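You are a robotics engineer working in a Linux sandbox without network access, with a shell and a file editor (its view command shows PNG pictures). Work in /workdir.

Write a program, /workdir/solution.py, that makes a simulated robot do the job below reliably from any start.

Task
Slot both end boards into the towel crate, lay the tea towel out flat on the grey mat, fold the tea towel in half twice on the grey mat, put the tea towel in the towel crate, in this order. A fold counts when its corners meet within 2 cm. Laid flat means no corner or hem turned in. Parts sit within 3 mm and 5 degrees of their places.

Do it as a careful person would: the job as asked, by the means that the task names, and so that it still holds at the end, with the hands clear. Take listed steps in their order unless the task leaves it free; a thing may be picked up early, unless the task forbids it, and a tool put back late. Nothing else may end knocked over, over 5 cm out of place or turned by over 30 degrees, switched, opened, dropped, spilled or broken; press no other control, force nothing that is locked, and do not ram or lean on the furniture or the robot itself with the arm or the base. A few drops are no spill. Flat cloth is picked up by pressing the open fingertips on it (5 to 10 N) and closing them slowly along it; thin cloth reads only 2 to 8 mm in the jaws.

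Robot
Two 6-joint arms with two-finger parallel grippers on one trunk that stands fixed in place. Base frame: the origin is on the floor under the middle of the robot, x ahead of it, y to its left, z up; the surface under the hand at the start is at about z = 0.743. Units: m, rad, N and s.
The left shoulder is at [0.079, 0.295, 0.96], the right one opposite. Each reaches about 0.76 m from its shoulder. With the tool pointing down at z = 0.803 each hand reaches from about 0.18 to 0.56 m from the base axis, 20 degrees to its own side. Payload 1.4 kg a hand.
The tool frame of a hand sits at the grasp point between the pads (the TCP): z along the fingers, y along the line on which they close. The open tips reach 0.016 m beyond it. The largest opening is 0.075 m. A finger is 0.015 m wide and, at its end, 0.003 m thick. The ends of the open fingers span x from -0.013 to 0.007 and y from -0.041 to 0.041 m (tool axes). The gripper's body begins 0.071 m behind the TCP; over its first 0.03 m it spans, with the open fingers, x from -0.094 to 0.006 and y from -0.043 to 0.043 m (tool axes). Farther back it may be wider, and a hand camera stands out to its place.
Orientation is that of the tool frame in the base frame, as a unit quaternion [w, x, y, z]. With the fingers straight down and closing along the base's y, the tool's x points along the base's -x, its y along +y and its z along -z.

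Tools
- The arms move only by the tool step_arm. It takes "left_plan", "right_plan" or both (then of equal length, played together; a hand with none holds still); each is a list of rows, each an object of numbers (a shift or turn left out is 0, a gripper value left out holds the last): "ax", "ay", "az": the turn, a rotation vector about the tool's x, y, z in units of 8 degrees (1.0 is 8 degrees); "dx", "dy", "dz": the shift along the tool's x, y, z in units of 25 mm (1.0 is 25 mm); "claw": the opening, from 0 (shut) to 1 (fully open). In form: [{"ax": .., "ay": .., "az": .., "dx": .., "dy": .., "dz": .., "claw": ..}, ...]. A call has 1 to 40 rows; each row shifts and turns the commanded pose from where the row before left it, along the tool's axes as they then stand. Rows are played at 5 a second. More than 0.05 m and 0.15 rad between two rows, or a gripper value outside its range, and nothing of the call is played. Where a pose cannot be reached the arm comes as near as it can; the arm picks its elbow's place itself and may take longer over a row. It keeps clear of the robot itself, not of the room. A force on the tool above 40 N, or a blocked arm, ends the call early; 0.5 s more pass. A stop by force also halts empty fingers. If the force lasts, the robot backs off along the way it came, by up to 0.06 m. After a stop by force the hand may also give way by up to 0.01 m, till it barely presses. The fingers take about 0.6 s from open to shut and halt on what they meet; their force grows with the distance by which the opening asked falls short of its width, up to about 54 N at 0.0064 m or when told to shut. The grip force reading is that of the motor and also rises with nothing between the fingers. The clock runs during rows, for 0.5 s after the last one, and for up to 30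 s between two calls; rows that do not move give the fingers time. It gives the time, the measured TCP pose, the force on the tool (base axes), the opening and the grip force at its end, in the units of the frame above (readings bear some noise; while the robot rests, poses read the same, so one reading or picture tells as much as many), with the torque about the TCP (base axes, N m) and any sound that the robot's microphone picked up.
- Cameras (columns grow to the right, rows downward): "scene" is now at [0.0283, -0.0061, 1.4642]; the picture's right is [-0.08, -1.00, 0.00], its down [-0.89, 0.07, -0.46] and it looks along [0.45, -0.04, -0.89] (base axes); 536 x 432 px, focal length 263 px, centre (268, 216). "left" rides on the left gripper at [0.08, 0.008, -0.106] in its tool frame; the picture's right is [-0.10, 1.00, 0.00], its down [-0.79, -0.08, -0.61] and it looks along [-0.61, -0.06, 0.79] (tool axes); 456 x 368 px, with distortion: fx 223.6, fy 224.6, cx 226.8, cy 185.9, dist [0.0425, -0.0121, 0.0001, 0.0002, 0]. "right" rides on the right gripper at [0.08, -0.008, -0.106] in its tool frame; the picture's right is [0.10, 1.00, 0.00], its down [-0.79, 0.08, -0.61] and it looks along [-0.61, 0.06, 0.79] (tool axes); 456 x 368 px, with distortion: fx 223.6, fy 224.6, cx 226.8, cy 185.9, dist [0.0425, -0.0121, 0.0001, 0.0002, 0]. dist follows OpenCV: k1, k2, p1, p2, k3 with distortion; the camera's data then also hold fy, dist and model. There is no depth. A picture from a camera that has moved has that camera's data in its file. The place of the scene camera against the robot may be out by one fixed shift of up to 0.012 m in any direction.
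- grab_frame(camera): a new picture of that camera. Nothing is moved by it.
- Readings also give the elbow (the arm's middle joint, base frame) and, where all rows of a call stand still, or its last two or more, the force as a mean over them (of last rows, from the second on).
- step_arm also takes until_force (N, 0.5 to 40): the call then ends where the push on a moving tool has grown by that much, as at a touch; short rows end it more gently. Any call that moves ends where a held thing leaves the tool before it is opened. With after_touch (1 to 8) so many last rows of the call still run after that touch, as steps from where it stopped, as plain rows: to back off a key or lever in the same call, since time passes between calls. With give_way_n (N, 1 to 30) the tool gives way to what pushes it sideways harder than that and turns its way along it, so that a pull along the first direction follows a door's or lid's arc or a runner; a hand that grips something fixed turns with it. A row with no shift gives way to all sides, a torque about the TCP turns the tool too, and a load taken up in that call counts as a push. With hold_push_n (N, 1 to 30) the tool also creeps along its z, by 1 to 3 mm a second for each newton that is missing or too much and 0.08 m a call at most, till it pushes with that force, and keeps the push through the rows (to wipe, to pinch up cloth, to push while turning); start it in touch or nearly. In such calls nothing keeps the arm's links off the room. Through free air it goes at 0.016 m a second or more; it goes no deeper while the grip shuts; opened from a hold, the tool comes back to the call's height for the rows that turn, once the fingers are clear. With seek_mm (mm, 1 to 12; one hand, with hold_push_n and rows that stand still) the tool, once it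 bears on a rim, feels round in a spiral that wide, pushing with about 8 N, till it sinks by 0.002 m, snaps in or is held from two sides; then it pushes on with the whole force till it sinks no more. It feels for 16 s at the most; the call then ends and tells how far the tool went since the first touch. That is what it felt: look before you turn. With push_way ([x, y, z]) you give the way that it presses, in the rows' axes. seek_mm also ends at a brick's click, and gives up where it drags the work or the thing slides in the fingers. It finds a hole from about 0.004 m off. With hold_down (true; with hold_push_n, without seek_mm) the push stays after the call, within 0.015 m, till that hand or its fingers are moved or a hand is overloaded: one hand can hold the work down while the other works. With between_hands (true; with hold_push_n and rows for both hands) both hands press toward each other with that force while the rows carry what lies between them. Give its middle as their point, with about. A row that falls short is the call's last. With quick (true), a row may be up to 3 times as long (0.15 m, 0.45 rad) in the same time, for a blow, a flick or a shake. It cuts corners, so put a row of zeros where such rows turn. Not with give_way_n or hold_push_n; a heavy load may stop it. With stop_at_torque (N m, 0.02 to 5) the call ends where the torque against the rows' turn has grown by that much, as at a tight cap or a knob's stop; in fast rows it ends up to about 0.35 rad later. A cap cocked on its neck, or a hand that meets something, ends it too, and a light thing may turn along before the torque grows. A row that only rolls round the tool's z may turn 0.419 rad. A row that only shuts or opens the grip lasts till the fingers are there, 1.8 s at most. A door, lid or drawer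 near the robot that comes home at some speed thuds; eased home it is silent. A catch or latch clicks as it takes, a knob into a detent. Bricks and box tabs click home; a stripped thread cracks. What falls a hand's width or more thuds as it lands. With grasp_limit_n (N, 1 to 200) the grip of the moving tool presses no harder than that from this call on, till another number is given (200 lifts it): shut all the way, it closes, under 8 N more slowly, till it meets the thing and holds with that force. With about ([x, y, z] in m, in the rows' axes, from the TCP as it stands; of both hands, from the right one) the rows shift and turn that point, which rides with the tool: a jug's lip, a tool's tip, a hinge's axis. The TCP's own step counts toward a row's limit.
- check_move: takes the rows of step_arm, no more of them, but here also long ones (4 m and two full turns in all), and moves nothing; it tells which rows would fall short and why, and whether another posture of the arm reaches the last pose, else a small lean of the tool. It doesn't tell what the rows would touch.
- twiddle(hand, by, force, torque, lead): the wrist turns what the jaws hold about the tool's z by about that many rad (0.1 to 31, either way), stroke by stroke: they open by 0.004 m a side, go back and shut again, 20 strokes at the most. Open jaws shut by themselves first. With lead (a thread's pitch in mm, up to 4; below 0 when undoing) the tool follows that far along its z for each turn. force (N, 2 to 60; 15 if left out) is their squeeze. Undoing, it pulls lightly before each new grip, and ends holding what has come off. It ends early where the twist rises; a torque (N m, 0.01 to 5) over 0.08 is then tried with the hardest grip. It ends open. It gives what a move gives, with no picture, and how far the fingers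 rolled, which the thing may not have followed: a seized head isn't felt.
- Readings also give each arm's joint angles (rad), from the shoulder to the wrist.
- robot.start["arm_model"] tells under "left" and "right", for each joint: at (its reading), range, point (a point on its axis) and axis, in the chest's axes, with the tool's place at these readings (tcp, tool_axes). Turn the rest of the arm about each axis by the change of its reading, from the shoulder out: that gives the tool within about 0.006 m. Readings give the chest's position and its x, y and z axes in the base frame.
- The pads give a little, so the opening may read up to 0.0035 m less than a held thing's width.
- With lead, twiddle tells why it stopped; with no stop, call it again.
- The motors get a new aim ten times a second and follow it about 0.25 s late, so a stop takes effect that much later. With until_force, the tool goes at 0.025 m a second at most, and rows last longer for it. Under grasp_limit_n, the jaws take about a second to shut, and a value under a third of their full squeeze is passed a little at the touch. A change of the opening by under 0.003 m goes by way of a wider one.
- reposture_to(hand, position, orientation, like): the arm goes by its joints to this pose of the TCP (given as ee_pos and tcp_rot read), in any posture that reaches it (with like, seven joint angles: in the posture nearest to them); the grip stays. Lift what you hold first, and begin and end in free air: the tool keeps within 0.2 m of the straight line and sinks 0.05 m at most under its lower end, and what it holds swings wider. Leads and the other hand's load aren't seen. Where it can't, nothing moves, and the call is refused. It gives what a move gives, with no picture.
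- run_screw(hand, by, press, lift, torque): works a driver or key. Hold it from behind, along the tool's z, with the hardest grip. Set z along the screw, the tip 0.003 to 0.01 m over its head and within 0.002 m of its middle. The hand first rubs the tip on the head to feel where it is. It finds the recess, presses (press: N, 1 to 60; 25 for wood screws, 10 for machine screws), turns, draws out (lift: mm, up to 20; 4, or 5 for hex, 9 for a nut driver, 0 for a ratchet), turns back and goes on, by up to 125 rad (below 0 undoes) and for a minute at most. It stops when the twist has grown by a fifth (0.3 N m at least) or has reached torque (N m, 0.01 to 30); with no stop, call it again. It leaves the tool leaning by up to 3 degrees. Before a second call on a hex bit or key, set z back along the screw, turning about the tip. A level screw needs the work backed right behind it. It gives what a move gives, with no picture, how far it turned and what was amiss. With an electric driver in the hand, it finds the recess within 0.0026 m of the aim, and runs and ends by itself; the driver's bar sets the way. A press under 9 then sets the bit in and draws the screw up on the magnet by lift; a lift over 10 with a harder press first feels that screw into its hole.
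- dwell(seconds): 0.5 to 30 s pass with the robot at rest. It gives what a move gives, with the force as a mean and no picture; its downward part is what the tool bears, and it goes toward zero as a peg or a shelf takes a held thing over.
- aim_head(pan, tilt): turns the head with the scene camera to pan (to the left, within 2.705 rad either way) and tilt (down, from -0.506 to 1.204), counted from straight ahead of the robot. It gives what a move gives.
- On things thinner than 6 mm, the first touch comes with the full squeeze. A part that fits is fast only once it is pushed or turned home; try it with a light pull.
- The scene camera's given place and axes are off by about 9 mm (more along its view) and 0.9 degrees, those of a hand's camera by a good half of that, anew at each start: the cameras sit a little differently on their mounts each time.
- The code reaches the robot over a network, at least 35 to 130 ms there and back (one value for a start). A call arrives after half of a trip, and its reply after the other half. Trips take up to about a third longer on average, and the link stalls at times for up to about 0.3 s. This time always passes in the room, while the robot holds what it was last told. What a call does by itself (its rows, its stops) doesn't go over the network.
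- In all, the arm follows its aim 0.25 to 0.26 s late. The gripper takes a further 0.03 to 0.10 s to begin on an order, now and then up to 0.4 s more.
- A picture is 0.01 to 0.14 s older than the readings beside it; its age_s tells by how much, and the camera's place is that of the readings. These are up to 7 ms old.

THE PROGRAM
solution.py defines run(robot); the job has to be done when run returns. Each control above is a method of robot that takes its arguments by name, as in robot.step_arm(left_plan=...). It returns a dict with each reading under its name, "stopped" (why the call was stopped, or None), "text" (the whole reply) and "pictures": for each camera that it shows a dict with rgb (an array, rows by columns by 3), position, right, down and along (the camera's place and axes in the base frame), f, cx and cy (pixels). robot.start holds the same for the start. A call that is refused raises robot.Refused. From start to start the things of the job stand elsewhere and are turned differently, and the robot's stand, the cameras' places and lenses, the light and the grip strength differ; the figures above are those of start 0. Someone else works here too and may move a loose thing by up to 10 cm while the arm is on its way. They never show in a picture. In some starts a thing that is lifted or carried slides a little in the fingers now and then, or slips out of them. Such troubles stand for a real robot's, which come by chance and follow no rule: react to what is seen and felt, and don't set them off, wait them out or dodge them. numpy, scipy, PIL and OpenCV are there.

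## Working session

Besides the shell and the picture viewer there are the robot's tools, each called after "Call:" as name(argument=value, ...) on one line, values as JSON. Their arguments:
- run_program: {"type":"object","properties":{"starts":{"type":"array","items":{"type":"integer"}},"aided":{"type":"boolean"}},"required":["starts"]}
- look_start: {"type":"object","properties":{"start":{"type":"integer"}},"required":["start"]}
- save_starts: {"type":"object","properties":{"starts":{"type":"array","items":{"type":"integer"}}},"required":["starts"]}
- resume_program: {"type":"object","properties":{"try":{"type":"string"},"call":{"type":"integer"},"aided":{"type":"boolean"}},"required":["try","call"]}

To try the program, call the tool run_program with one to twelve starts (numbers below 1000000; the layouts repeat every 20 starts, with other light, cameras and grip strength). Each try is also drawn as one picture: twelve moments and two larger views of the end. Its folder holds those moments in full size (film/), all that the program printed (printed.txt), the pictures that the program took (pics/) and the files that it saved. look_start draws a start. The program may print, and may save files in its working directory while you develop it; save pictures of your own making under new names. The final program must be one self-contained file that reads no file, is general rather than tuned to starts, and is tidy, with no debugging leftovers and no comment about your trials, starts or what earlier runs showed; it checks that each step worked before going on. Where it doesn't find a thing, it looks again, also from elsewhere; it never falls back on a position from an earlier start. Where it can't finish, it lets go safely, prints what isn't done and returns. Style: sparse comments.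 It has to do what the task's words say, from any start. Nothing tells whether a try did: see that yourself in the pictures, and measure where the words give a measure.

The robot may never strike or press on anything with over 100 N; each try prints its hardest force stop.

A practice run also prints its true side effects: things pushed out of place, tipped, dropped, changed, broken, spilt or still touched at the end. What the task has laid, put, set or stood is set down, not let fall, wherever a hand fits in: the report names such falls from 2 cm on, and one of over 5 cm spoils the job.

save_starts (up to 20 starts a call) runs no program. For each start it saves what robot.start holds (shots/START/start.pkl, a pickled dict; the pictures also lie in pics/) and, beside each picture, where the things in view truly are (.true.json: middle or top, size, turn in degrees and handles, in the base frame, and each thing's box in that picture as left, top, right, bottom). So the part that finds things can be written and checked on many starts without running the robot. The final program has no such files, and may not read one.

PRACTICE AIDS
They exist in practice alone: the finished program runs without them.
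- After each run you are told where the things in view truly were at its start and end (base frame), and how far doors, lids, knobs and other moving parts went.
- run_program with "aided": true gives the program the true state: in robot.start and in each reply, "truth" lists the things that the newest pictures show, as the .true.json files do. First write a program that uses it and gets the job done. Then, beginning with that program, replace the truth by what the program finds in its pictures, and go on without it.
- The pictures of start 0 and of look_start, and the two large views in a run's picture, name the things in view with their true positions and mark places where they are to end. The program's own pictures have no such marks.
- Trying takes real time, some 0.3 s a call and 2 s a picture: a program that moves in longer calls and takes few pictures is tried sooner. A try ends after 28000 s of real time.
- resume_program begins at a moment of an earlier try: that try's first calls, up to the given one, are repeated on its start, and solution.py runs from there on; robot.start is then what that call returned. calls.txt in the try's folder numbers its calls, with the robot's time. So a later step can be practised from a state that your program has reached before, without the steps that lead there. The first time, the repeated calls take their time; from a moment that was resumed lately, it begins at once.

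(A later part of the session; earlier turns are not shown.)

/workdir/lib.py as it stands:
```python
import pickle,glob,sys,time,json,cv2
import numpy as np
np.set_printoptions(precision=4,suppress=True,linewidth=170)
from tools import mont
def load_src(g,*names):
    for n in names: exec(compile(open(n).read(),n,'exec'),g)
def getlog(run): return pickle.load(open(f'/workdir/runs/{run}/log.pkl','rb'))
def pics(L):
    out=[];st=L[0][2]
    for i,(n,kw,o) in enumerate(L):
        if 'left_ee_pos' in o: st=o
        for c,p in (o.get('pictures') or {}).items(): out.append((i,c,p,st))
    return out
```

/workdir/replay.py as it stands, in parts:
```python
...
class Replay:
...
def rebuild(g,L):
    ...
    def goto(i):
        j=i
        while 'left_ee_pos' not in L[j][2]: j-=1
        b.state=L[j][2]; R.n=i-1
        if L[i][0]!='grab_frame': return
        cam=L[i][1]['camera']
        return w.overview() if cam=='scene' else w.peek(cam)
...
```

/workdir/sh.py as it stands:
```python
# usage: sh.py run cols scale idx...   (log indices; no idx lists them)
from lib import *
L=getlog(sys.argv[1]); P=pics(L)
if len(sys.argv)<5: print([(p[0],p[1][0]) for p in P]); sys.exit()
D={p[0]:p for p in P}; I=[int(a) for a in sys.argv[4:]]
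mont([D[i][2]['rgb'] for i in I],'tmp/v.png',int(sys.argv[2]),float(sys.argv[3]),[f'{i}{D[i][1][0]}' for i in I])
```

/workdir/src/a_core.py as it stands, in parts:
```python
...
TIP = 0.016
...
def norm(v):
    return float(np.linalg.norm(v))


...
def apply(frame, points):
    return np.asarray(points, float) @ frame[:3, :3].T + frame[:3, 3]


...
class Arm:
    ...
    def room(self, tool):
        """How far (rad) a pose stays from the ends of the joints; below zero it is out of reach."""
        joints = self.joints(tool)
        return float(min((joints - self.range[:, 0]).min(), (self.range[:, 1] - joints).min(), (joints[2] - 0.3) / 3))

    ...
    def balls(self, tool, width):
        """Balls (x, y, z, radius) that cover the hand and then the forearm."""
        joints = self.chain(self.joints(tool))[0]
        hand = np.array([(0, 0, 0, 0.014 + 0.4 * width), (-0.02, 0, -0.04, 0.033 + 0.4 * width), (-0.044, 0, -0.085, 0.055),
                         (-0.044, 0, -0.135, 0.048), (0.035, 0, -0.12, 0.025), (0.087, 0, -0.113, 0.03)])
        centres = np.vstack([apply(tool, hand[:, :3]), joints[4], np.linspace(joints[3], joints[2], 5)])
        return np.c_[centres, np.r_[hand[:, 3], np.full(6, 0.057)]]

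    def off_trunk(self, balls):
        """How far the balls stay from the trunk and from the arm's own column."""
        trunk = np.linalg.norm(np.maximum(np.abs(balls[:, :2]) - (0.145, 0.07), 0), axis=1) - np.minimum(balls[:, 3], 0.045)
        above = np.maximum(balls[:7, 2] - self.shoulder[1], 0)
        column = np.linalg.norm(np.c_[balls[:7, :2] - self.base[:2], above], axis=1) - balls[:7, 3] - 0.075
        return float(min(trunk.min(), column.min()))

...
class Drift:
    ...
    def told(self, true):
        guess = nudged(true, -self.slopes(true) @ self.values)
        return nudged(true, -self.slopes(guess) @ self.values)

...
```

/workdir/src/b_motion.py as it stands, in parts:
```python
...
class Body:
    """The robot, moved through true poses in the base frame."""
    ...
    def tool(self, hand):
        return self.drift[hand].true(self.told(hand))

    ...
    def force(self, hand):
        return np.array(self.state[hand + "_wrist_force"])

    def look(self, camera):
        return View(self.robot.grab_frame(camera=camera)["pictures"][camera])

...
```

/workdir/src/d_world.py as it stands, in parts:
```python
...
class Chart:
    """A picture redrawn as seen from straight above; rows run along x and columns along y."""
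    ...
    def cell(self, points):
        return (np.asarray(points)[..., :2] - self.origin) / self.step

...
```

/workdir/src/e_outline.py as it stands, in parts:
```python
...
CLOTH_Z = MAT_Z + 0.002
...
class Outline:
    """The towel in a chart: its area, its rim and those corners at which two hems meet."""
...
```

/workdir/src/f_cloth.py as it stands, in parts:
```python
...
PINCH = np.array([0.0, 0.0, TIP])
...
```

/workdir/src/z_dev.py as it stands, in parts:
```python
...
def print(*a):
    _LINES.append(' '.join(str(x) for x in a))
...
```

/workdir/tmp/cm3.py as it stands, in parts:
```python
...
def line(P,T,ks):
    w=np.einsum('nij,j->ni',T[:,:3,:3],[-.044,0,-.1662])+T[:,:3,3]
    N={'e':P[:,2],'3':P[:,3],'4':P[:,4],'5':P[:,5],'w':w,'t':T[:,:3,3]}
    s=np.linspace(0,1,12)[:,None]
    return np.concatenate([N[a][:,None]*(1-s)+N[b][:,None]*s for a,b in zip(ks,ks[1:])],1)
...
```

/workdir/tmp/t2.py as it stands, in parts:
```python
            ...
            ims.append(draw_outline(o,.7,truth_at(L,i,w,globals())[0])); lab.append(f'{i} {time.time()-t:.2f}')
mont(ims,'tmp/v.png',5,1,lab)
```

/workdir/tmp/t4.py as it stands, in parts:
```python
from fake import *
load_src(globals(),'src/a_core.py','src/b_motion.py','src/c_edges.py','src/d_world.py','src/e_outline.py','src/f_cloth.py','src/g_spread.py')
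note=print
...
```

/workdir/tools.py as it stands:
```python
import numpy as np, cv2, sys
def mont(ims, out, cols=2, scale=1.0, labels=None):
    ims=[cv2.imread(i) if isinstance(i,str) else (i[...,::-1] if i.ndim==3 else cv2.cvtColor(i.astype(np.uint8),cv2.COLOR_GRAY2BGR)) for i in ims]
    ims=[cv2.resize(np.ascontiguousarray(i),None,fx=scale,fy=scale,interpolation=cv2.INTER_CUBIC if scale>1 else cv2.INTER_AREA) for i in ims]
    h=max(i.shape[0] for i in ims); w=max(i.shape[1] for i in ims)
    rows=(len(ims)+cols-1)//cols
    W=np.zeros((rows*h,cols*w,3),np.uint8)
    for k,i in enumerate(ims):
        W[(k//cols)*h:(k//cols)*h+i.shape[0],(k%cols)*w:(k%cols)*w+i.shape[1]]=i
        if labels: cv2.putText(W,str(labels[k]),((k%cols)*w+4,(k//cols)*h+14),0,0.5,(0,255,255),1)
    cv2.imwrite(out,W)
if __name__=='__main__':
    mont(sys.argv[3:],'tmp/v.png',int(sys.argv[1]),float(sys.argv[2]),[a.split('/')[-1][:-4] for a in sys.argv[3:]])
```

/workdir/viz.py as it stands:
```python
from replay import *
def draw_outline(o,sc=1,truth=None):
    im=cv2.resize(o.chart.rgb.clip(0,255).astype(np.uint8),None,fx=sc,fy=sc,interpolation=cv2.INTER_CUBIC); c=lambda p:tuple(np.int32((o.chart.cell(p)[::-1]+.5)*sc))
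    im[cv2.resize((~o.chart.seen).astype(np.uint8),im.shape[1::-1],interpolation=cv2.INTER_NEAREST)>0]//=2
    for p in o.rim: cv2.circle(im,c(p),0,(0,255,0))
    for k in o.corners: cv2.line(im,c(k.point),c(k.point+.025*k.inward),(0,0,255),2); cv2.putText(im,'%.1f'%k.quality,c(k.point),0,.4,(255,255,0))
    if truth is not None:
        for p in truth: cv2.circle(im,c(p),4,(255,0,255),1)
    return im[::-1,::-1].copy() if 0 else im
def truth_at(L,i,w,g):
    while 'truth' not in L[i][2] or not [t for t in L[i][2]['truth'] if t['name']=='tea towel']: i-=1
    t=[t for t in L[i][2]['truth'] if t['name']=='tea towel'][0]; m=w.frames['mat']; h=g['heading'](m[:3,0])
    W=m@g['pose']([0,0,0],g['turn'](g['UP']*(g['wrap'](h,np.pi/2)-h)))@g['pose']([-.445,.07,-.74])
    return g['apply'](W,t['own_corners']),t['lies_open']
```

```bash
cd /workdir; for s in 0 1 2; do echo == $s; cut -c1-190 runs/013_start$s/out.txt; done; ./py sh.py 013_start0
```

```text
== 0
[20 27s] look 0.23 [[463, 373, 741], [413, 262, 741], [606, 285, 741], [566, 361, 741]] 0.24
[25 39s] pinch {'left': ([425, 299, 743], 305, 0.06, 0.0067)}
[29 49s] tail [521, 65, 745] -0.0975
[32 56s] failed right hand out of reach, approached as far as the arm canrow 3 (row 3: the arm is stretched; short by 0.011 m and 0.017 rad)
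[32 56s]  [[333, 279, 844], [410, 268, 876], [446, 134, 750], [516, 63, 748]] 0.23
[33 57s] failed again right hand out of reach, approached as far as the arm canrow 3 (row 3: the arm can't take that pose from this posture; short by 0.01 m and 0.0 rad)
[36 62s] look 0.31 [[337, 293, 753], [430, 263, 745], [446, 132, 748], [516, 63, 748]] 0.29
[43 79s] pinch {'left': ([371, 310, 743], 55, 0.06, 0.0073)}
[47 89s] tail [525, -77, 745] 0.0445
[49 90s] tail [531, -55, 745] 0.0225
[51 91s] tail [535, -31, 745] -0.0015
[59 105s] pinch {'right': ([529, -11, 743], 17, 0.035, 0.0)}
[59 105s] failed the right hand holds no cloth
[59 105s]  [[399, 376, 924], [406, 206, 744], [525, -37, 748], [469, 93, 744]] 0.35
[60 106s] failed again right hand out of reach, approached as far as the arm canrow 3 (row 3: the arm can't take that pose from this posture; short by 0.012 m and 0.0 rad)
[62 108s] failed right hand out of reach, approached as far as the arm canrow 1 (row 1: the arm can't take that pose from this posture; short by 0.02 m and 0.017 rad)
[62 108s]  [[380, 439, 742], [404, 205, 746], [525, -37, 748], [469, 93, 744]] 0.42
[64 111s] failed again right hand out of reach, approached as far as the arm canrow 3 (row 3: the arm can't take that pose from this posture; short by 0.023 m and 0.035 rad)
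[67 116s] look 0.43 [[380, 439, 742], [404, 205, 746], [525, -37, 748], [469, 93, 744]] 0.42
[75 133s] pinch {'left': ([409, 415, 743], 41, 0.06, 0.0028)}
[79 142s] tail [515, -85, 745] 0.0525
[81 144s] tail [499, -37, 745] 0.0045
[82 148s] failed right hand out of reach, approached as far as the arm canrow 15 (row 15: joint 4 at its end (1 is at the shoulder); short by 0.009 m and 0.017 rad)
[82 148s]  [[440, 344, 895], [411, 216, 741], [498, -40, 744], [441, 21, 762]] 0.26
[88 162s] look 0.19 [[296, 80, 744], [360, -23, 744], [514, -38, 744], [473, -23, 744]] 0.18
[94 180s] pinch {'left': ([299, 54, 743], 41, 0.06, 0.0045)}
[98 189s] tail [521, -75, 745] 0.0425
[100 190s] tail [511, -37, 745] 0.0045
[101 195s] failed right hand out of reach, approached as far as the arm canrow 20 (row 20: the arm can't take that pose from this posture; short by 0.02 m and 0.035 rad)
[101 195s]  [[436, 333, 892], [399, 200, 741], [511, -40, 744], [430, 59, 784]] 0.28
[107 211s] look 0.23 [[301, 93, 748], [421, -60, 753], [512, -40, 744], [413, -22, 744]] 0.21
[115 230s] pinch {'left': ([287, 74, 743], 36, 0.06, 0.0045)}
[119 239s] tail [551, -67, 745] 0.0345
[121 240s] tail [543, -35, 745] 0.0025
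[122 245s] failed right hand out of reach, approached as far as the arm canrow 17 (row 17: the arm can't take that pose from this posture; short by 0.021 m and 0.035 rad)
[122 245s]  [[456, 324, 892], [419, 206, 741], [540, -36, 744], [407, 59, 744]] 0.3
[128 260s] look 0.29 [[321, 91, 760], [428, -35, 751], [541, -37, 744], [420, -81, 744]] 0.27
[133 276s] pinch {'left': ([301, 75, 743], 70, 0.06, 0.0043)}
[137 286s] tail [557, -15, 745] -0.0175
[138 290s] failed right hand out of reach, approached as far as the arm canrow 16 (row 16: the arm can't take that pose from this posture; short by 0.011 m and 0.017 rad)
[138 290s]  [[445, 291, 907], [457, 214, 750], [562, -18, 752], [440, 155, 744]] 0.27
[144 305s] look 0.27 [[287, 99, 767], [417, -19, 761], [557, 17, 744], [330, -58, 744]] 0.27
[147 315s] failed left hand out of reach, approached as far as the arm canrow 3 (row 3: the arm would meet the robot's body; short by 0.01 m and 0.0 rad)
[147 315s]  [[287, 99, 767], [417, -19, 761], [557, 17, 744], [330, -58, 744]] 0.27
[151 323s] look 0.27 [[287, 99, 767], [417, -19, 761], [557, 17, 744], [330, -58, 744]] 0.27
[154 332s] failed left hand out of reach, approached as far as the arm canrow 3 (row 3: the arm would meet the robot's body; short by 0.01 m and 0.0 rad)
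[154 332s]  [[287, 99, 767], [417, -19, 761], [557, 17, 744], [330, -58, 744]] 0.27
== 1
[26 31s] look 0.21 [[451, 394, 741], [403, 282, 741], [595, 309, 741], [554, 385, 741]] 0.24
[31 46s] pinch {'left': ([418, 322, 743], 120, 0.06, 0.0064)}
[35 57s] tail [435, 61, 745] -0.0731
[43 71s] pinch {'right': ([440, 89, 743], 352, 0.06, 0.0017)}
[47 77s] taut 0.2559 0.2981 0.0179 0.292
[54 88s] failed no further corner of the towel shows
[54 88s]  [[317, 220, 741], [248, 244, 741], [264, -46, 744], [298, -102, 744]] 0.31
[58 95s] look 0.30 [[317, 220, 741], [244, 243, 741], [264, -46, 744], [297, -102, 744]] 0.31
[65 105s] pinch {'left': ([260, 243, 743], 22, 0.06, 0.0021)}
[69 114s] tail [481, -81, 745] 0.0689
[71 116s] tail [479, -17, 745] 0.0049
[76 126s] pinch {'right': ([479, 4, 743], 15, 0.035, 0.0022)}
[82 134s] taut 0.3955 0.4859 0.0296 0.4717
[89 146s]   corner [501, 74, 745] 0.9763 0.4116 0.0049 -0.9354
[95 157s] pinch {'left': ([480, 63, 743], -36, 0.035, 0.0001)}
[95 157s] failed the left hand holds no cloth
[95 157s]  [[498, 73, 749], [244, 211, 741], [416, -63, 744], [259, -263, 751]] 0.6
[99 164s] look 0.60 [[498, 73, 749], [244, 211, 741], [416, -63, 744], [259, -272, 744]] 0.6
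[104 183s] pinch {'right': ([260, -244, 743], 333, 0.06, 0.0026)}
[108 192s] tail [519, -19, 745] 0.0931
[110 194s] tail [485, -101, 745] 0.0111
[116 212s] pinch {'left': ([485, -129, 743], 0, 0.06, 0.0038)}
[120 218s] taut 0.4107 0.4546 0.0161 0.4474
[127 229s]   corner [420, -137, 745] 0.5385 0.3417 0.194 0.3172
[127 229s]   corner [494, 22, 745] 0.9733 0.2702 0.0915 -0.2299
[135 247s] pinch {'right': ([470, 26, 743], 52, 0.035, 0.0)}
[135 247s] failed the right hand holds no cloth
[135 247s]  [[490, 25, 751], [252, 176, 769], [419, -136, 744], [248, -301, 744]] 0.58
[139 255s] look 0.57 [[490, 25, 751], [243, 190, 741], [419, -136, 744], [248, -301, 744]] 0.58
[142 263s] failed right hand out of reach, approached as far as the arm canrow 2 (row 2: the arm would meet the robot's body; short by 0.011 m and 0.0 rad)
[142 263s]  [[490, 25, 751], [243, 190, 741], [419, -136, 744], [248, -301, 744]] 0.58
[146 271s] look 0.57 [[490, 25, 751], [243, 190, 741], [419, -136, 744], [248, -301, 744]] 0.58
[149 279s] failed right hand out of reach, approached as far as the arm canrow 2 (row 2: the arm would meet the robot's body; short by 0.012 m and 0.0 rad)
[149 279s]  [[490, 25, 751], [243, 190, 741], [419, -136, 744], [248, -301, 744]] 0.58
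[153 286s] look 0.57 [[490, 25, 751], [243, 190, 741], [419, -136, 744], [248, -301, 744]] 0.58
[156 294s] failed right hand out of reach, approached as far as the arm canrow 2 (row 2: the arm would meet the robot's body; short by 0.011 m and 0.0 rad)
[156 294s]  [[490, 25, 751], [243, 190, 741], [419, -136, 744], [248, -301, 744]] 0.58
[160 302s] look 0.57 [[490, 25, 751], [243, 190, 741], [419, -136, 744], [248, -301, 744]] 0.58
[163 310s] failed right hand out of reach, approached as far as the arm canrow 2 (row 2: the arm would meet the robot's body; short by 0.01 m and 0.0 rad)
[163 310s]  [[490, 25, 751], [243, 190, 741], [419, -136, 744], [248, -301, 744]] 0.58
[167 318s] look 0.57 [[490, 25, 751], [243, 190, 741], [419, -136, 744], [248, -301, 744]] 0.58
[170 326s] failed right hand out of reach, approached as far as the arm canrow 2 (row 2: the arm would meet the robot's body; short by 0.01 m and 0.0 rad)
[170 326s]  [[490, 25, 751], [243, 190, 741], [419, -136, 744], [248, -301, 744]] 0.58
[174 334s] look 0.57 [[490, 25, 751], [243, 190, 741], [419, -136, 744], [248, -301, 744]] 0.58
[177 342s] failed right hand out of reach, approached as far as the arm canrow 2 (row 2: the arm would meet the robot's body; short by 0.011 m and 0.0 rad)
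[177 342s]  [[490, 25, 751], [243, 190, 741], [419, -136, 744], [248, -301, 744]] 0.58
== 2
[26 31s] look 0.23 [[458, 379, 741], [410, 267, 741], [602, 293, 741], [561, 369, 741]] 0.24
[31 52s] pinch {'left': ([422, 303, 743], 308, 0.06, 0.0079)}
[35 62s] tail [522, 70, 745] -0.097
[41 83s] pinch {'right': ([523, 98, 743], 358, 0.06, 0.0038)}
[46 90s] taut 0.2495 0.3214 0.0181 0.3157
[53 102s] failed no further corner of the towel shows
[53 102s]  [[166, 217, 722], [266, 158, 762], [205, -26, 741], [270, -111, 780]] 0.3
[57 108s] look 0.31 [[166, 217, 722], [266, 158, 762], [204, -26, 742], [242, -132, 748]] 0.31
[60 116s] failed right hand out of reach, approached as far as the arm canrow 2 (row 2: the arm would meet the robot's body; short by 0.009 m and 0.0 rad)
[60 116s]  [[166, 217, 722], [266, 158, 762], [204, -26, 742], [242, -132, 748]] 0.31
[64 125s] look 0.31 [[166, 217, 722], [266, 158, 762], [204, -26, 742], [242, -132, 748]] 0.31
[67 134s] failed right hand out of reach, approached as far as the arm canrow 2 (row 2: the arm would meet the robot's body; short by 0.011 m and 0.0 rad)
[67 134s]  [[166, 217, 722], [266, 158, 762], [204, -26, 742], [242, -132, 748]] 0.31
[71 142s] look 0.31 [[166, 217, 722], [266, 158, 762], [204, -26, 742], [242, -132, 748]] 0.31
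[77 160s] pinch {'right': ([270, -106, 743], 356, 0.06, 0.0038)}
[81 169s] tail [490, -78, 745] 0.049
[83 170s] tail [476, -120, 745] 0.007
[91 185s] pinch {'left': ([466, -138, 743], -24, 0.035, 0.0022)}
[96 192s] taut 0.3769 0.442 0.0249 0.4314
[103 203s]   corner [523, -38, 745] 0.9133 0.3035 0.1325 -0.1386
[108 214s] pinch {'right': ([500, -32, 743], 48, 0.035, 0.0019)}
[111 219s] taut 0.2492 0.2565 0.0227 0.2509
[118 230s]   corner [504, 235, 745] 0.8703 0.3657 0.7533 1.5588
[124 241s] pinch {'left': ([488, 217, 743], -42, 0.035, 0.0)}
[124 241s] failed the left hand holds no cloth
[124 241s]  [[280, -48, 772], [296, 219, 744], [502, 237, 743], [512, -46, 744]] 0.64
[128 247s] look 0.67 [[270, -75, 751], [297, 219, 744], [502, 237, 743], [512, -46, 744]] 0.65
[131 255s] failed right hand out of reach, approached as far as the arm canrow 1 (row 1: the arm would meet the robot's body; short by 0.011 m and 0.0 rad)
[131 255s]  [[270, -75, 751], [297, 219, 744], [502, 237, 743], [512, -46, 744]] 0.65
[135 263s] look 0.67 [[270, -75, 751], [297, 219, 744], [502, 237, 743], [512, -46, 744]] 0.65
[136 270s] failed stopped in row 25 (right hand): the arm was blocked (arm near the robot's body); the commanded pose is now the measured one
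[136 270s]  [[270, -75, 751], [297, 219, 744], [502, 237, 743], [512, -46, 744]] 0.65
[140 278s] look 0.67 [[270, -75, 751], [297, 219, 744], [502, 237, 743], [512, -46, 744]] 0.65
[143 286s] failed right hand out of reach, approached as far as the arm canrow 1 (row 1: the arm would meet the robot's body; short by 0.01 m and 0.0 rad)
[143 286s]  [[270, -75, 751], [297, 219, 744], [502, 237, 743], [512, -46, 744]] 0.65
[147 294s] look 0.67 [[270, -75, 751], [297, 219, 744], [502, 237, 743], [512, -46, 744]] 0.65
[150 302s] failed right hand out of reach, approached as far as the arm canrow 1 (row 1: the arm would meet the robot's body; short by 0.01 m and 0.0 rad)
[150 302s]  [[270, -75, 751], [297, 219, 744], [502, 237, 743], [512, -46, 744]] 0.65
[154 310s] look 0.67 [[270, -75, 751], [297, 219, 744], [502, 237, 743], [512, -46, 744]] 0.65
[157 318s] failed right hand out of reach, approached as far as the arm canrow 1 (row 1: the arm would meet the robot's body; short by 0.014 m and 0.0 rad)
[157 318s]  [[270, -75, 751], [297, 219, 744], [502, 237, 743], [512, -46, 744]] 0.65
[161 326s] look 0.67 [[270, -75, 751], [297, 219, 744], [502, 237, 743], [512, -46, 744]] 0.65
[162 333s] failed stopped in row 25 (right hand): the arm was blocked (arm near the robot's body); the commanded pose is now the measured one
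[162 333s]  [[270, -75, 751], [297, 219, 744], [502, 237, 743], [512, -46, 744]] 0.65
[(0, 's'), (0, 'r'), (0, 'l'), (3, 's'), (5, 'l'), (6, 'r'), (8, 'l'), (9, 'r'), (11, 'l'), (12, 'r'), (14, 'l'), (15, 'r'), (17, 'l'), (18, 'r'), (20, 's'), (22, 'l'), (27, 's'), (29, 's'), (31, 'r'), (36, 's'), (38, 'l'), (45, 's'), (47, 's'), (49, 's'), (51, 's'), (53, 'r'), (67, 's'), (69, 'l'), (77, 's'), (79, 's'), (81, 's'), (88, 's'), (90, 'l'), (96, 's'), (98, 's'), (100, 's'), (107, 's'), (109, 'l'), (117, 's'), (119, 's'), (121, 's'), (128, 's'), (130, 'l'), (135, 's'), (137, 's'), (144, 's'), (146, 'l'), (151, 's'), (153, 'l'), (158, 's')]
```

```bash
cd /workdir && cat runs/013_start*/out.txt | grep failed | sed -e 's/^\[[^]]*\] //' -e 's/[0-9.]\+/N/g' | sort | uniq -c | sort -rn | cut -c1-220; grep -h pinch runs/013_start*/out.txt | grep 0.035 | cut -c1-150
cat > tmp/t5.py <<'E'
from lib import *
load_src(globals(),'src/a_core.py','src/b_motion.py')
class R: pass
for s in range(10):
    L=getlog(f'013_start{s}'); r=R(); r.start=L[0][2]; b=Body(r); last=None
    for i,(n,kw,o) in enumerate(L):
        if 'left_ee_pos' not in o: continue
        ks=[k for k in o if 'out of reach' in k]
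        if ks or o.get('stopped'):
            msg=str(o[ks[0]]) if ks else o['stopped']; h='left' if 'left' in (ks[0] if ks else msg) else 'right'
            b.state=o; T=b.told(h); A=b.arms[h]; q=np.array(o[h+'_joint angles'])[A.used]
            if last is not None and norm(last-T[:3,3])<.03: continue
            last=T[:3,3]
            print(s,i,h[0],T[:3,3].round(3),q.round(2),'room %.2f trunk %.3f'%(A.room(T),A.off_trunk(A.balls(T,.03))),msg[14:60])
print(A.range)
E
./py tmp/t5.py
```

```text
     32 failed the towel is no longer where it was seen
     14 failed right hand out of reach, approached as far as the arm canrow N (row N: the arm would meet the robot's body; short by N m and N rad)
     12 failed stopped in row N (right hand): the force on the tool passed its limit at N N (the readings are from after the stop); the commanded pose is now the measured one
     12 failed no further corner of the towel shows
     11 failed stopped in row N (right hand): the arm was blocked (arm near the robot's body); the commanded pose is now the measured one
      9 failed left hand out of reach, approached as far as the arm canrow N (row N: the arm would meet the robot's body; short by N m and N rad)
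      6 failed the left hand holds no cloth
      5 failed the right hand holds no cloth
      4 failed right hand out of reach, approached as far as the arm canrow N (row N: the arm can't take that pose from this posture; short by N m and N rad)
      3 failed again right hand out of reach, approached as far as the arm canrow N (row N: the arm can't take that pose from this posture; short by N m and N rad)
      2 failed again stopped in row N (right hand): the held thing left the tool; the commanded pose is now the measured one
      1 failed the towel's end is out of reach
      1 failed stopped in row N (left hand): the held thing left the tool; the commanded pose is now the measured one
      1 failed right hand out of reach, approached as far as the arm canrow N (row N: the arm is stretched; short by N m and N rad)
      1 failed right hand out of reach, approached as far as the arm canrow N (row N: joint N at its end (N is at the shoulder); short by N m and N rad)
      1 failed again stopped in row N (right hand): the force on the tool passed its limit at N N (the readings are from after the stop); the commanded pose is now the measured one
[59 105s] pinch {'right': ([529, -11, 743], 17, 0.035, 0.0)}
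[76 126s] pinch {'right': ([479, 4, 743], 15, 0.035, 0.0022)}
[95 157s] pinch {'left': ([480, 63, 743], -36, 0.035, 0.0001)}
[135 247s] pinch {'right': ([470, 26, 743], 52, 0.035, 0.0)}
[91 185s] pinch {'left': ([466, -138, 743], -24, 0.035, 0.0022)}
[108 214s] pinch {'right': ([500, -32, 743], 48, 0.035, 0.0019)}
[124 241s] pinch {'left': ([488, 217, 743], -42, 0.035, 0.0)}
[46 72s] pinch {'right': ([508, 3, 743], 37, 0.035, 0.0018)}
[65 102s] pinch {'left': ([416, 177, 743], -27, 0.035, 0.0001)}
[140 256s] pinch {'right': ([230, -250, 743], -28, 0.035, 0.0075)}
[39 70s] pinch {'right': ([492, 4, 743], -9, 0.035, 0.0)}
[81 165s] pinch {'left': ([426, 121, 743], -29, 0.035, 0.0002)}
[128 252s] pinch {'left': ([441, 98, 743], -40, 0.035, 0.0)}
[152 295s] pinch {'left': ([483, 44, 743], -73, 0.035, 0.0), 'right': ([233, -34, 743], -40, 0.035, 0.0003)}
[92 153s] pinch {'left': ([468, 54, 743], -36, 0.035, 0.0052)}
[42 73s] pinch {'right': ([568, 9, 743], 16, 0.035, 0.0018)}
[62 103s] pinch {'left': ([311, 197, 743], -15, 0.035, 0.0019)}
[79 131s] pinch {'right': ([400, -28, 743], 35, 0.035, 0.0002)}
0 32 r [0.504 0.094 0.794] [0.75 1.39 0.34 1.   1.77 0.47] room 0.02 trunk 0.081 the arm is stretched; short by 0.011 m and 0.0
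0 33 r [0.508 0.092 0.917] [0.74 1.19 0.28 1.12 1.76 0.47] room -0.00 trunk 0.077 the arm can't take that pose from this posture
0 59 l [0.421 0.372 0.913] [-0.17  0.57  1.35  1.23  1.57 -0.2 ] room 0.31 trunk 0.188  3 (right hand): the held thing left the tool;
0 60 r [ 0.501 -0.011  0.899] [0.57 1.19 0.28 1.39 1.6  0.26] room 0.01 trunk 0.118 the arm can't take that pose from this posture
0 64 r [ 0.503 -0.019  0.954] [0.55 1.05 0.34 1.39 1.6  0.26] room 0.02 trunk 0.115 the arm can't take that pose from this posture
0 82 r [ 0.523 -0.086  0.942] [0.39 1.1  0.28 1.51 1.6  0.57] room -0.00 trunk 0.155 : joint 4 at its end (1 is at the shoulder); s
0 101 r [ 0.505 -0.006  0.856] [0.56 1.27 0.3  1.35 1.62 0.46] room 0.00 trunk 0.123 : the arm can't take that pose from this postu
0 122 r [ 0.548 -0.05   0.939] [0.47 1.11 0.3  1.32 1.66 0.44] room 0.00 trunk 0.139 : the arm can't take that pose from this postu
0 138 r [ 0.557 -0.104  0.926] [0.36 1.12 0.32 1.35 1.56 0.1 ] room 0.01 trunk 0.163 : the arm can't take that pose from this postu
0 147 l [0.271 0.104 0.799] [ 0.85  0.3   2.26  0.62  1.5  -1.81] room 0.25 trunk 0.043 the arm would meet the robot's body; short by 
1 63 l [0.253 0.235 0.776] [0.23 0.16 2.58 0.3  1.6  0.59] room 0.48 trunk 0.034 the arm would meet the robot's body; short by 
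1 142 r [ 0.238 -0.27   0.809] [ 0.29 -0.07  2.62  0.66  1.45 -1.77] room 0.29 trunk 0.047 the arm would meet the robot's body; short by 
2 60 r [ 0.252 -0.089  0.816] [ 0.95  0.21  2.28  0.58  1.5  -1.52] room 0.54 trunk 0.022 the arm would meet the robot's body; short by 
2 131 r [ 0.22  -0.036  0.828] [ 1.    0.17  2.27  0.42  1.32 -0.92] room 0.66 trunk 0.012 the arm would meet the robot's body; short by 
2 136 r [ 0.217 -0.034  0.861] [ 1.01  0.1   2.2   0.56  1.31 -0.91] room 0.63 trunk 0.012  25 (right hand): the arm was blocked (arm nea
2 143 r [ 0.221 -0.032  0.826] [ 1.    0.19  2.26  0.42  1.31 -0.92] room 0.65 trunk 0.010 the arm would meet the robot's body; short by 
2 162 r [ 0.216 -0.034  0.886] [ 1.01  0.06  2.14  0.67  1.31 -0.91] room 0.62 trunk 0.013  25 (right hand): the arm was blocked (arm nea
3 161 l [0.23  0.19  0.766] [0.44 0.14 2.66 0.27 1.67 1.34] room 0.39 trunk 0.019 the arm would meet the robot's body; short by 
4 97 l [0.208 0.218 0.769] [0.41 0.04 2.75 0.25 1.68 0.87] room 0.31 trunk 0.034 the arm would meet the robot's body; short by 
4 139 l [0.41  0.231 1.096] [0.19 0.12 1.25 1.27 1.61 0.17] room 0.26 trunk 0.165  13 (left hand): the held thing left the tool;
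4 159 r [ 0.215 -0.026  0.834] [ 1.    0.24  2.15  0.64  1.21 -1.44] room 0.62 trunk 0.008 the arm would meet the robot's body; short by 
5 64 l [0.265 0.244 0.772] [0.22 0.26 2.46 0.39 1.66 0.57] room 0.59 trunk 0.046 the arm would meet the robot's body; short by 
5 107 r [ 0.24  -0.307  0.861] [ 0.36 -0.38  2.66  0.83  1.74 -1.83] room 0.23 trunk 0.023 : the arm would meet the robot's body; short b
5 114 r [ 0.242 -0.331  0.817] [-0.22  0.12  2.42  0.66  1.59  0.29] room 0.63 trunk 0.008  4 (right hand): the force on the tool passed 
5 127 r [ 0.461 -0.293  1.116] [ 0.02  0.48  0.66  1.56  1.56 -0.08] room -0.02 trunk 0.189  14 (right hand): the force on the tool passed
5 128 r [ 0.438 -0.151  1.099] [0.41 0.06 1.42 0.93 1.74 0.32] room 0.37 trunk 0.132  11 (right hand): the force on the tool passed
5 130 r [ 0.454 -0.254  1.082] [0.16 0.06 1.46 0.94 1.73 0.26] room 0.39 trunk 0.170  5 (right hand): the force on the tool passed 
5 138 r [ 0.363 -0.207  0.808] [0.22 0.46 1.97 0.71 1.63 0.92] room 0.56 trunk 0.137  2 (right hand): the force on the tool passed 
5 175 l [0.181 0.557 0.969] [-1.1   0.26  1.59  1.35  1.63  0.03] room 0.19 trunk 0.134  3 (right hand): the held thing left the tool;
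5 183 r [ 0.366 -0.19   0.808] [0.27 0.49 1.92 0.74 1.64 0.96] room 0.54 trunk 0.132  2 (right hand): the force on the tool passed 
5 194 l [0.181 0.557 0.969] [-1.1   0.26  1.59  1.35  1.63  0.03] room 0.19 trunk 0.133  3 (right hand): the held thing left the tool;
5 202 r [ 0.372 -0.184  0.807] [0.29 0.5  1.91 0.74 1.65 0.99] room 0.53 trunk 0.135  2 (right hand): the force on the tool passed 
5 203 l [0.181 0.557 0.969] [-1.1   0.26  1.59  1.35  1.63  0.03] room 0.19 trunk 0.133  2 (right hand): the held thing left the tool;
5 211 r [ 0.379 -0.178  0.805] [0.3  0.51 1.9  0.69 1.64 0.94] room 0.53 trunk 0.136  2 (right hand): the force on the tool passed 
7 87 l [0.235 0.167 0.767] [0.57 0.23 2.54 0.25 1.59 0.52] room 0.52 trunk 0.040 the arm would meet the robot's body; short by 
7 158 l [0.224 0.186 0.792] [0.44 0.01 2.65 0.41 1.63 1.4 ] room 0.40 trunk 0.017 the arm would meet the robot's body; short by 
9 49 l [0.26  0.199 0.827] [0.35 0.14 2.33 0.65 1.5  0.37] room 0.68 trunk 0.042  1 (left hand): the force on the tool passed i
9 118 r [ 0.233 -0.289  0.862] [ 0.31 -0.48  2.67  0.87  1.59 -2.02] room 0.04 trunk 0.014 : the arm would meet the robot's body; short b
[[-2.5831  3.0194]
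 [-1.5359  2.0595]
 [ 0.0349  3.0543]
 [-1.5359  1.5359]
 [ 0.0349  3.1067]
 [-2.0595  2.0595]]
```

```bash
cd /workdir && cat > tmp/t6.py <<'E'
from viz import *
import re
load_src(globals(),'src/a_core.py','src/b_motion.py','src/c_edges.py','src/d_world.py','src/e_outline.py','src/f_cloth.py')
ims=[];lab=[]
for s in range(10):
    run=f'013_start{s}'
    lines=[l for l in open(f'runs/{run}/out.txt') if 'pinch' in l and '0.035,' in l]
    if not lines: continue
    L=getlog(run); b,w,goto=rebuild(globals(),L); done=b.robot.n
    for l in lines:
        n=int(l[1:].split()[0]); d=eval(l[l.index('{'):])
        for h,(p,yaw,wd,got) in d.items():
            j=max(k for k in range(n) if L[k][0]=='grab_frame' and L[k][1]['camera']==h)
            for k in range(done+1,j):
                if L[k][0]=='grab_frame' and L[k][1]['camera']!='scene': goto(k)
            v=goto(j); done=j
            o=Outline(Chart(v,CLOTH_Z,np.array(p)/1000,.16,.001)); tr,_=truth_at(L,j,w,globals())
            im=draw_outline(o,2,tr)
            goto(n-2); T=b.tool(h); goto(n-1); T2=b.tool(h)
            c=lambda p:tuple(np.int32((o.chart.cell(p)[::-1]+.5)*2))
            for sd in(-1,1): cv2.line(im,c(apply(T,(-.008,sd*wd/2,TIP))),c(apply(T,(.007,sd*wd/2,TIP))),(0,0,0),3)
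            cv2.line(im,c(apply(T2,(-.008,0,TIP))),c(apply(T2,(.007,0,TIP))),(0,255,255),2)
            print(s,n,h,got,'z',apply(T,PINCH)[2].round(4),apply(T2,PINCH)[2].round(4),'tilt y',np.degrees(T[2,1]).round(1),np.degrees(T2[2,1]).round(1),'lean',np.degrees(T[2,0]).round(1),np.degrees(T2[2,0]).round(1),np.array(L[n-1][2][h+'_wrist_force'])-L[n-2][2][h+'_wrist_force'])
            ims.append(im); lab.append(f'{s}:{n} {got}')
mont(ims,'tmp/v.png',5,1,lab)
E
./py tmp/t6.py
```

```text
0 59 right 0.0 z 0.7541 0.7465 tilt y -0.1 0.2 lean -18.9 -20.4 [-1.4 -1.   4.2]
1 76 right 0.0022 z 0.7608 0.744 tilt y 0.0 0.2 lean -10.0 -10.7 [ 0.4 -0.8  3.9]
1 95 left 0.0001 z 0.759 0.7366 tilt y 0.0 0.1 lean -5.1 -5.0 [-0.8  1.   1. ]
1 135 right 0.0 z 0.7604 0.7448 tilt y 0.0 -0.2 lean -9.8 -10.8 [1.4 1.1 2.8]
2 91 left 0.0022 z 0.7609 0.7469 tilt y 0.3 -0.0 lean -28.6 -29.8 [ 2.1 -2.9  1.4]
2 108 right 0.0019 z 0.7601 0.7444 tilt y -0.1 0.6 lean -10.1 -10.5 [10.3  8.9  5.2]
2 124 left 0.0 z 0.7589 0.7428 tilt y -0.2 0.2 lean -5.0 -5.2 [ 2.4 -0.8  3.1]
3 46 right 0.0018 z 0.7581 0.7435 tilt y 0.1 0.1 lean -14.8 -15.6 [-9.7 -5.1  1.7]
3 65 left 0.0001 z 0.7586 0.7438 tilt y -0.1 -0.2 lean -5.0 -5.4 [ 0.7 -1.3  2.4]
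3 140 right 0.0075 z 0.7587 0.7413 tilt y -0.0 -0.3 lean -4.7 -4.5 [-1.1  1.9 -0.3]
4 39 right 0.0 z 0.7599 0.7443 tilt y -0.5 0.4 lean -14.9 -15.7 [2.7 1.2 4.1]
4 81 left 0.0002 z 0.7584 0.7455 tilt y -0.0 0.3 lean -4.7 -5.2 [ 4.5 -2.3  3.4]
4 128 left 0.0 z 0.7598 0.7451 tilt y -0.1 0.7 lean -4.9 -5.1 [-1.1  1.4  4.6]
4 152 left 0.0 z 0.7594 0.7454 tilt y -0.1 0.8 lean -5.2 -5.0 [-3.3  1.8  4.7]
4 152 right 0.0003 z 0.7595 0.7424 tilt y -0.4 0.4 lean 15.1 15.6 [ 0.  -1.4  2.4]
5 92 left 0.0052 z 0.7582 0.7437 tilt y 0.4 0.2 lean -4.8 -4.9 [-5.5  2.2  3.5]
7 42 right 0.0018 z 0.7636 0.7493 tilt y -0.0 0.2 lean -28.8 -30.3 [3.3 0.9 4.3]
7 62 left 0.0019 z 0.759 0.7439 tilt y 0.1 -0.5 lean -5.0 -5.9 [0.2 0.3 5.8]
7 79 right 0.0002 z 0.7598 0.7436 tilt y 0.3 -0.1 lean -5.2 -5.3 [0.7 0.5 3.5]
```

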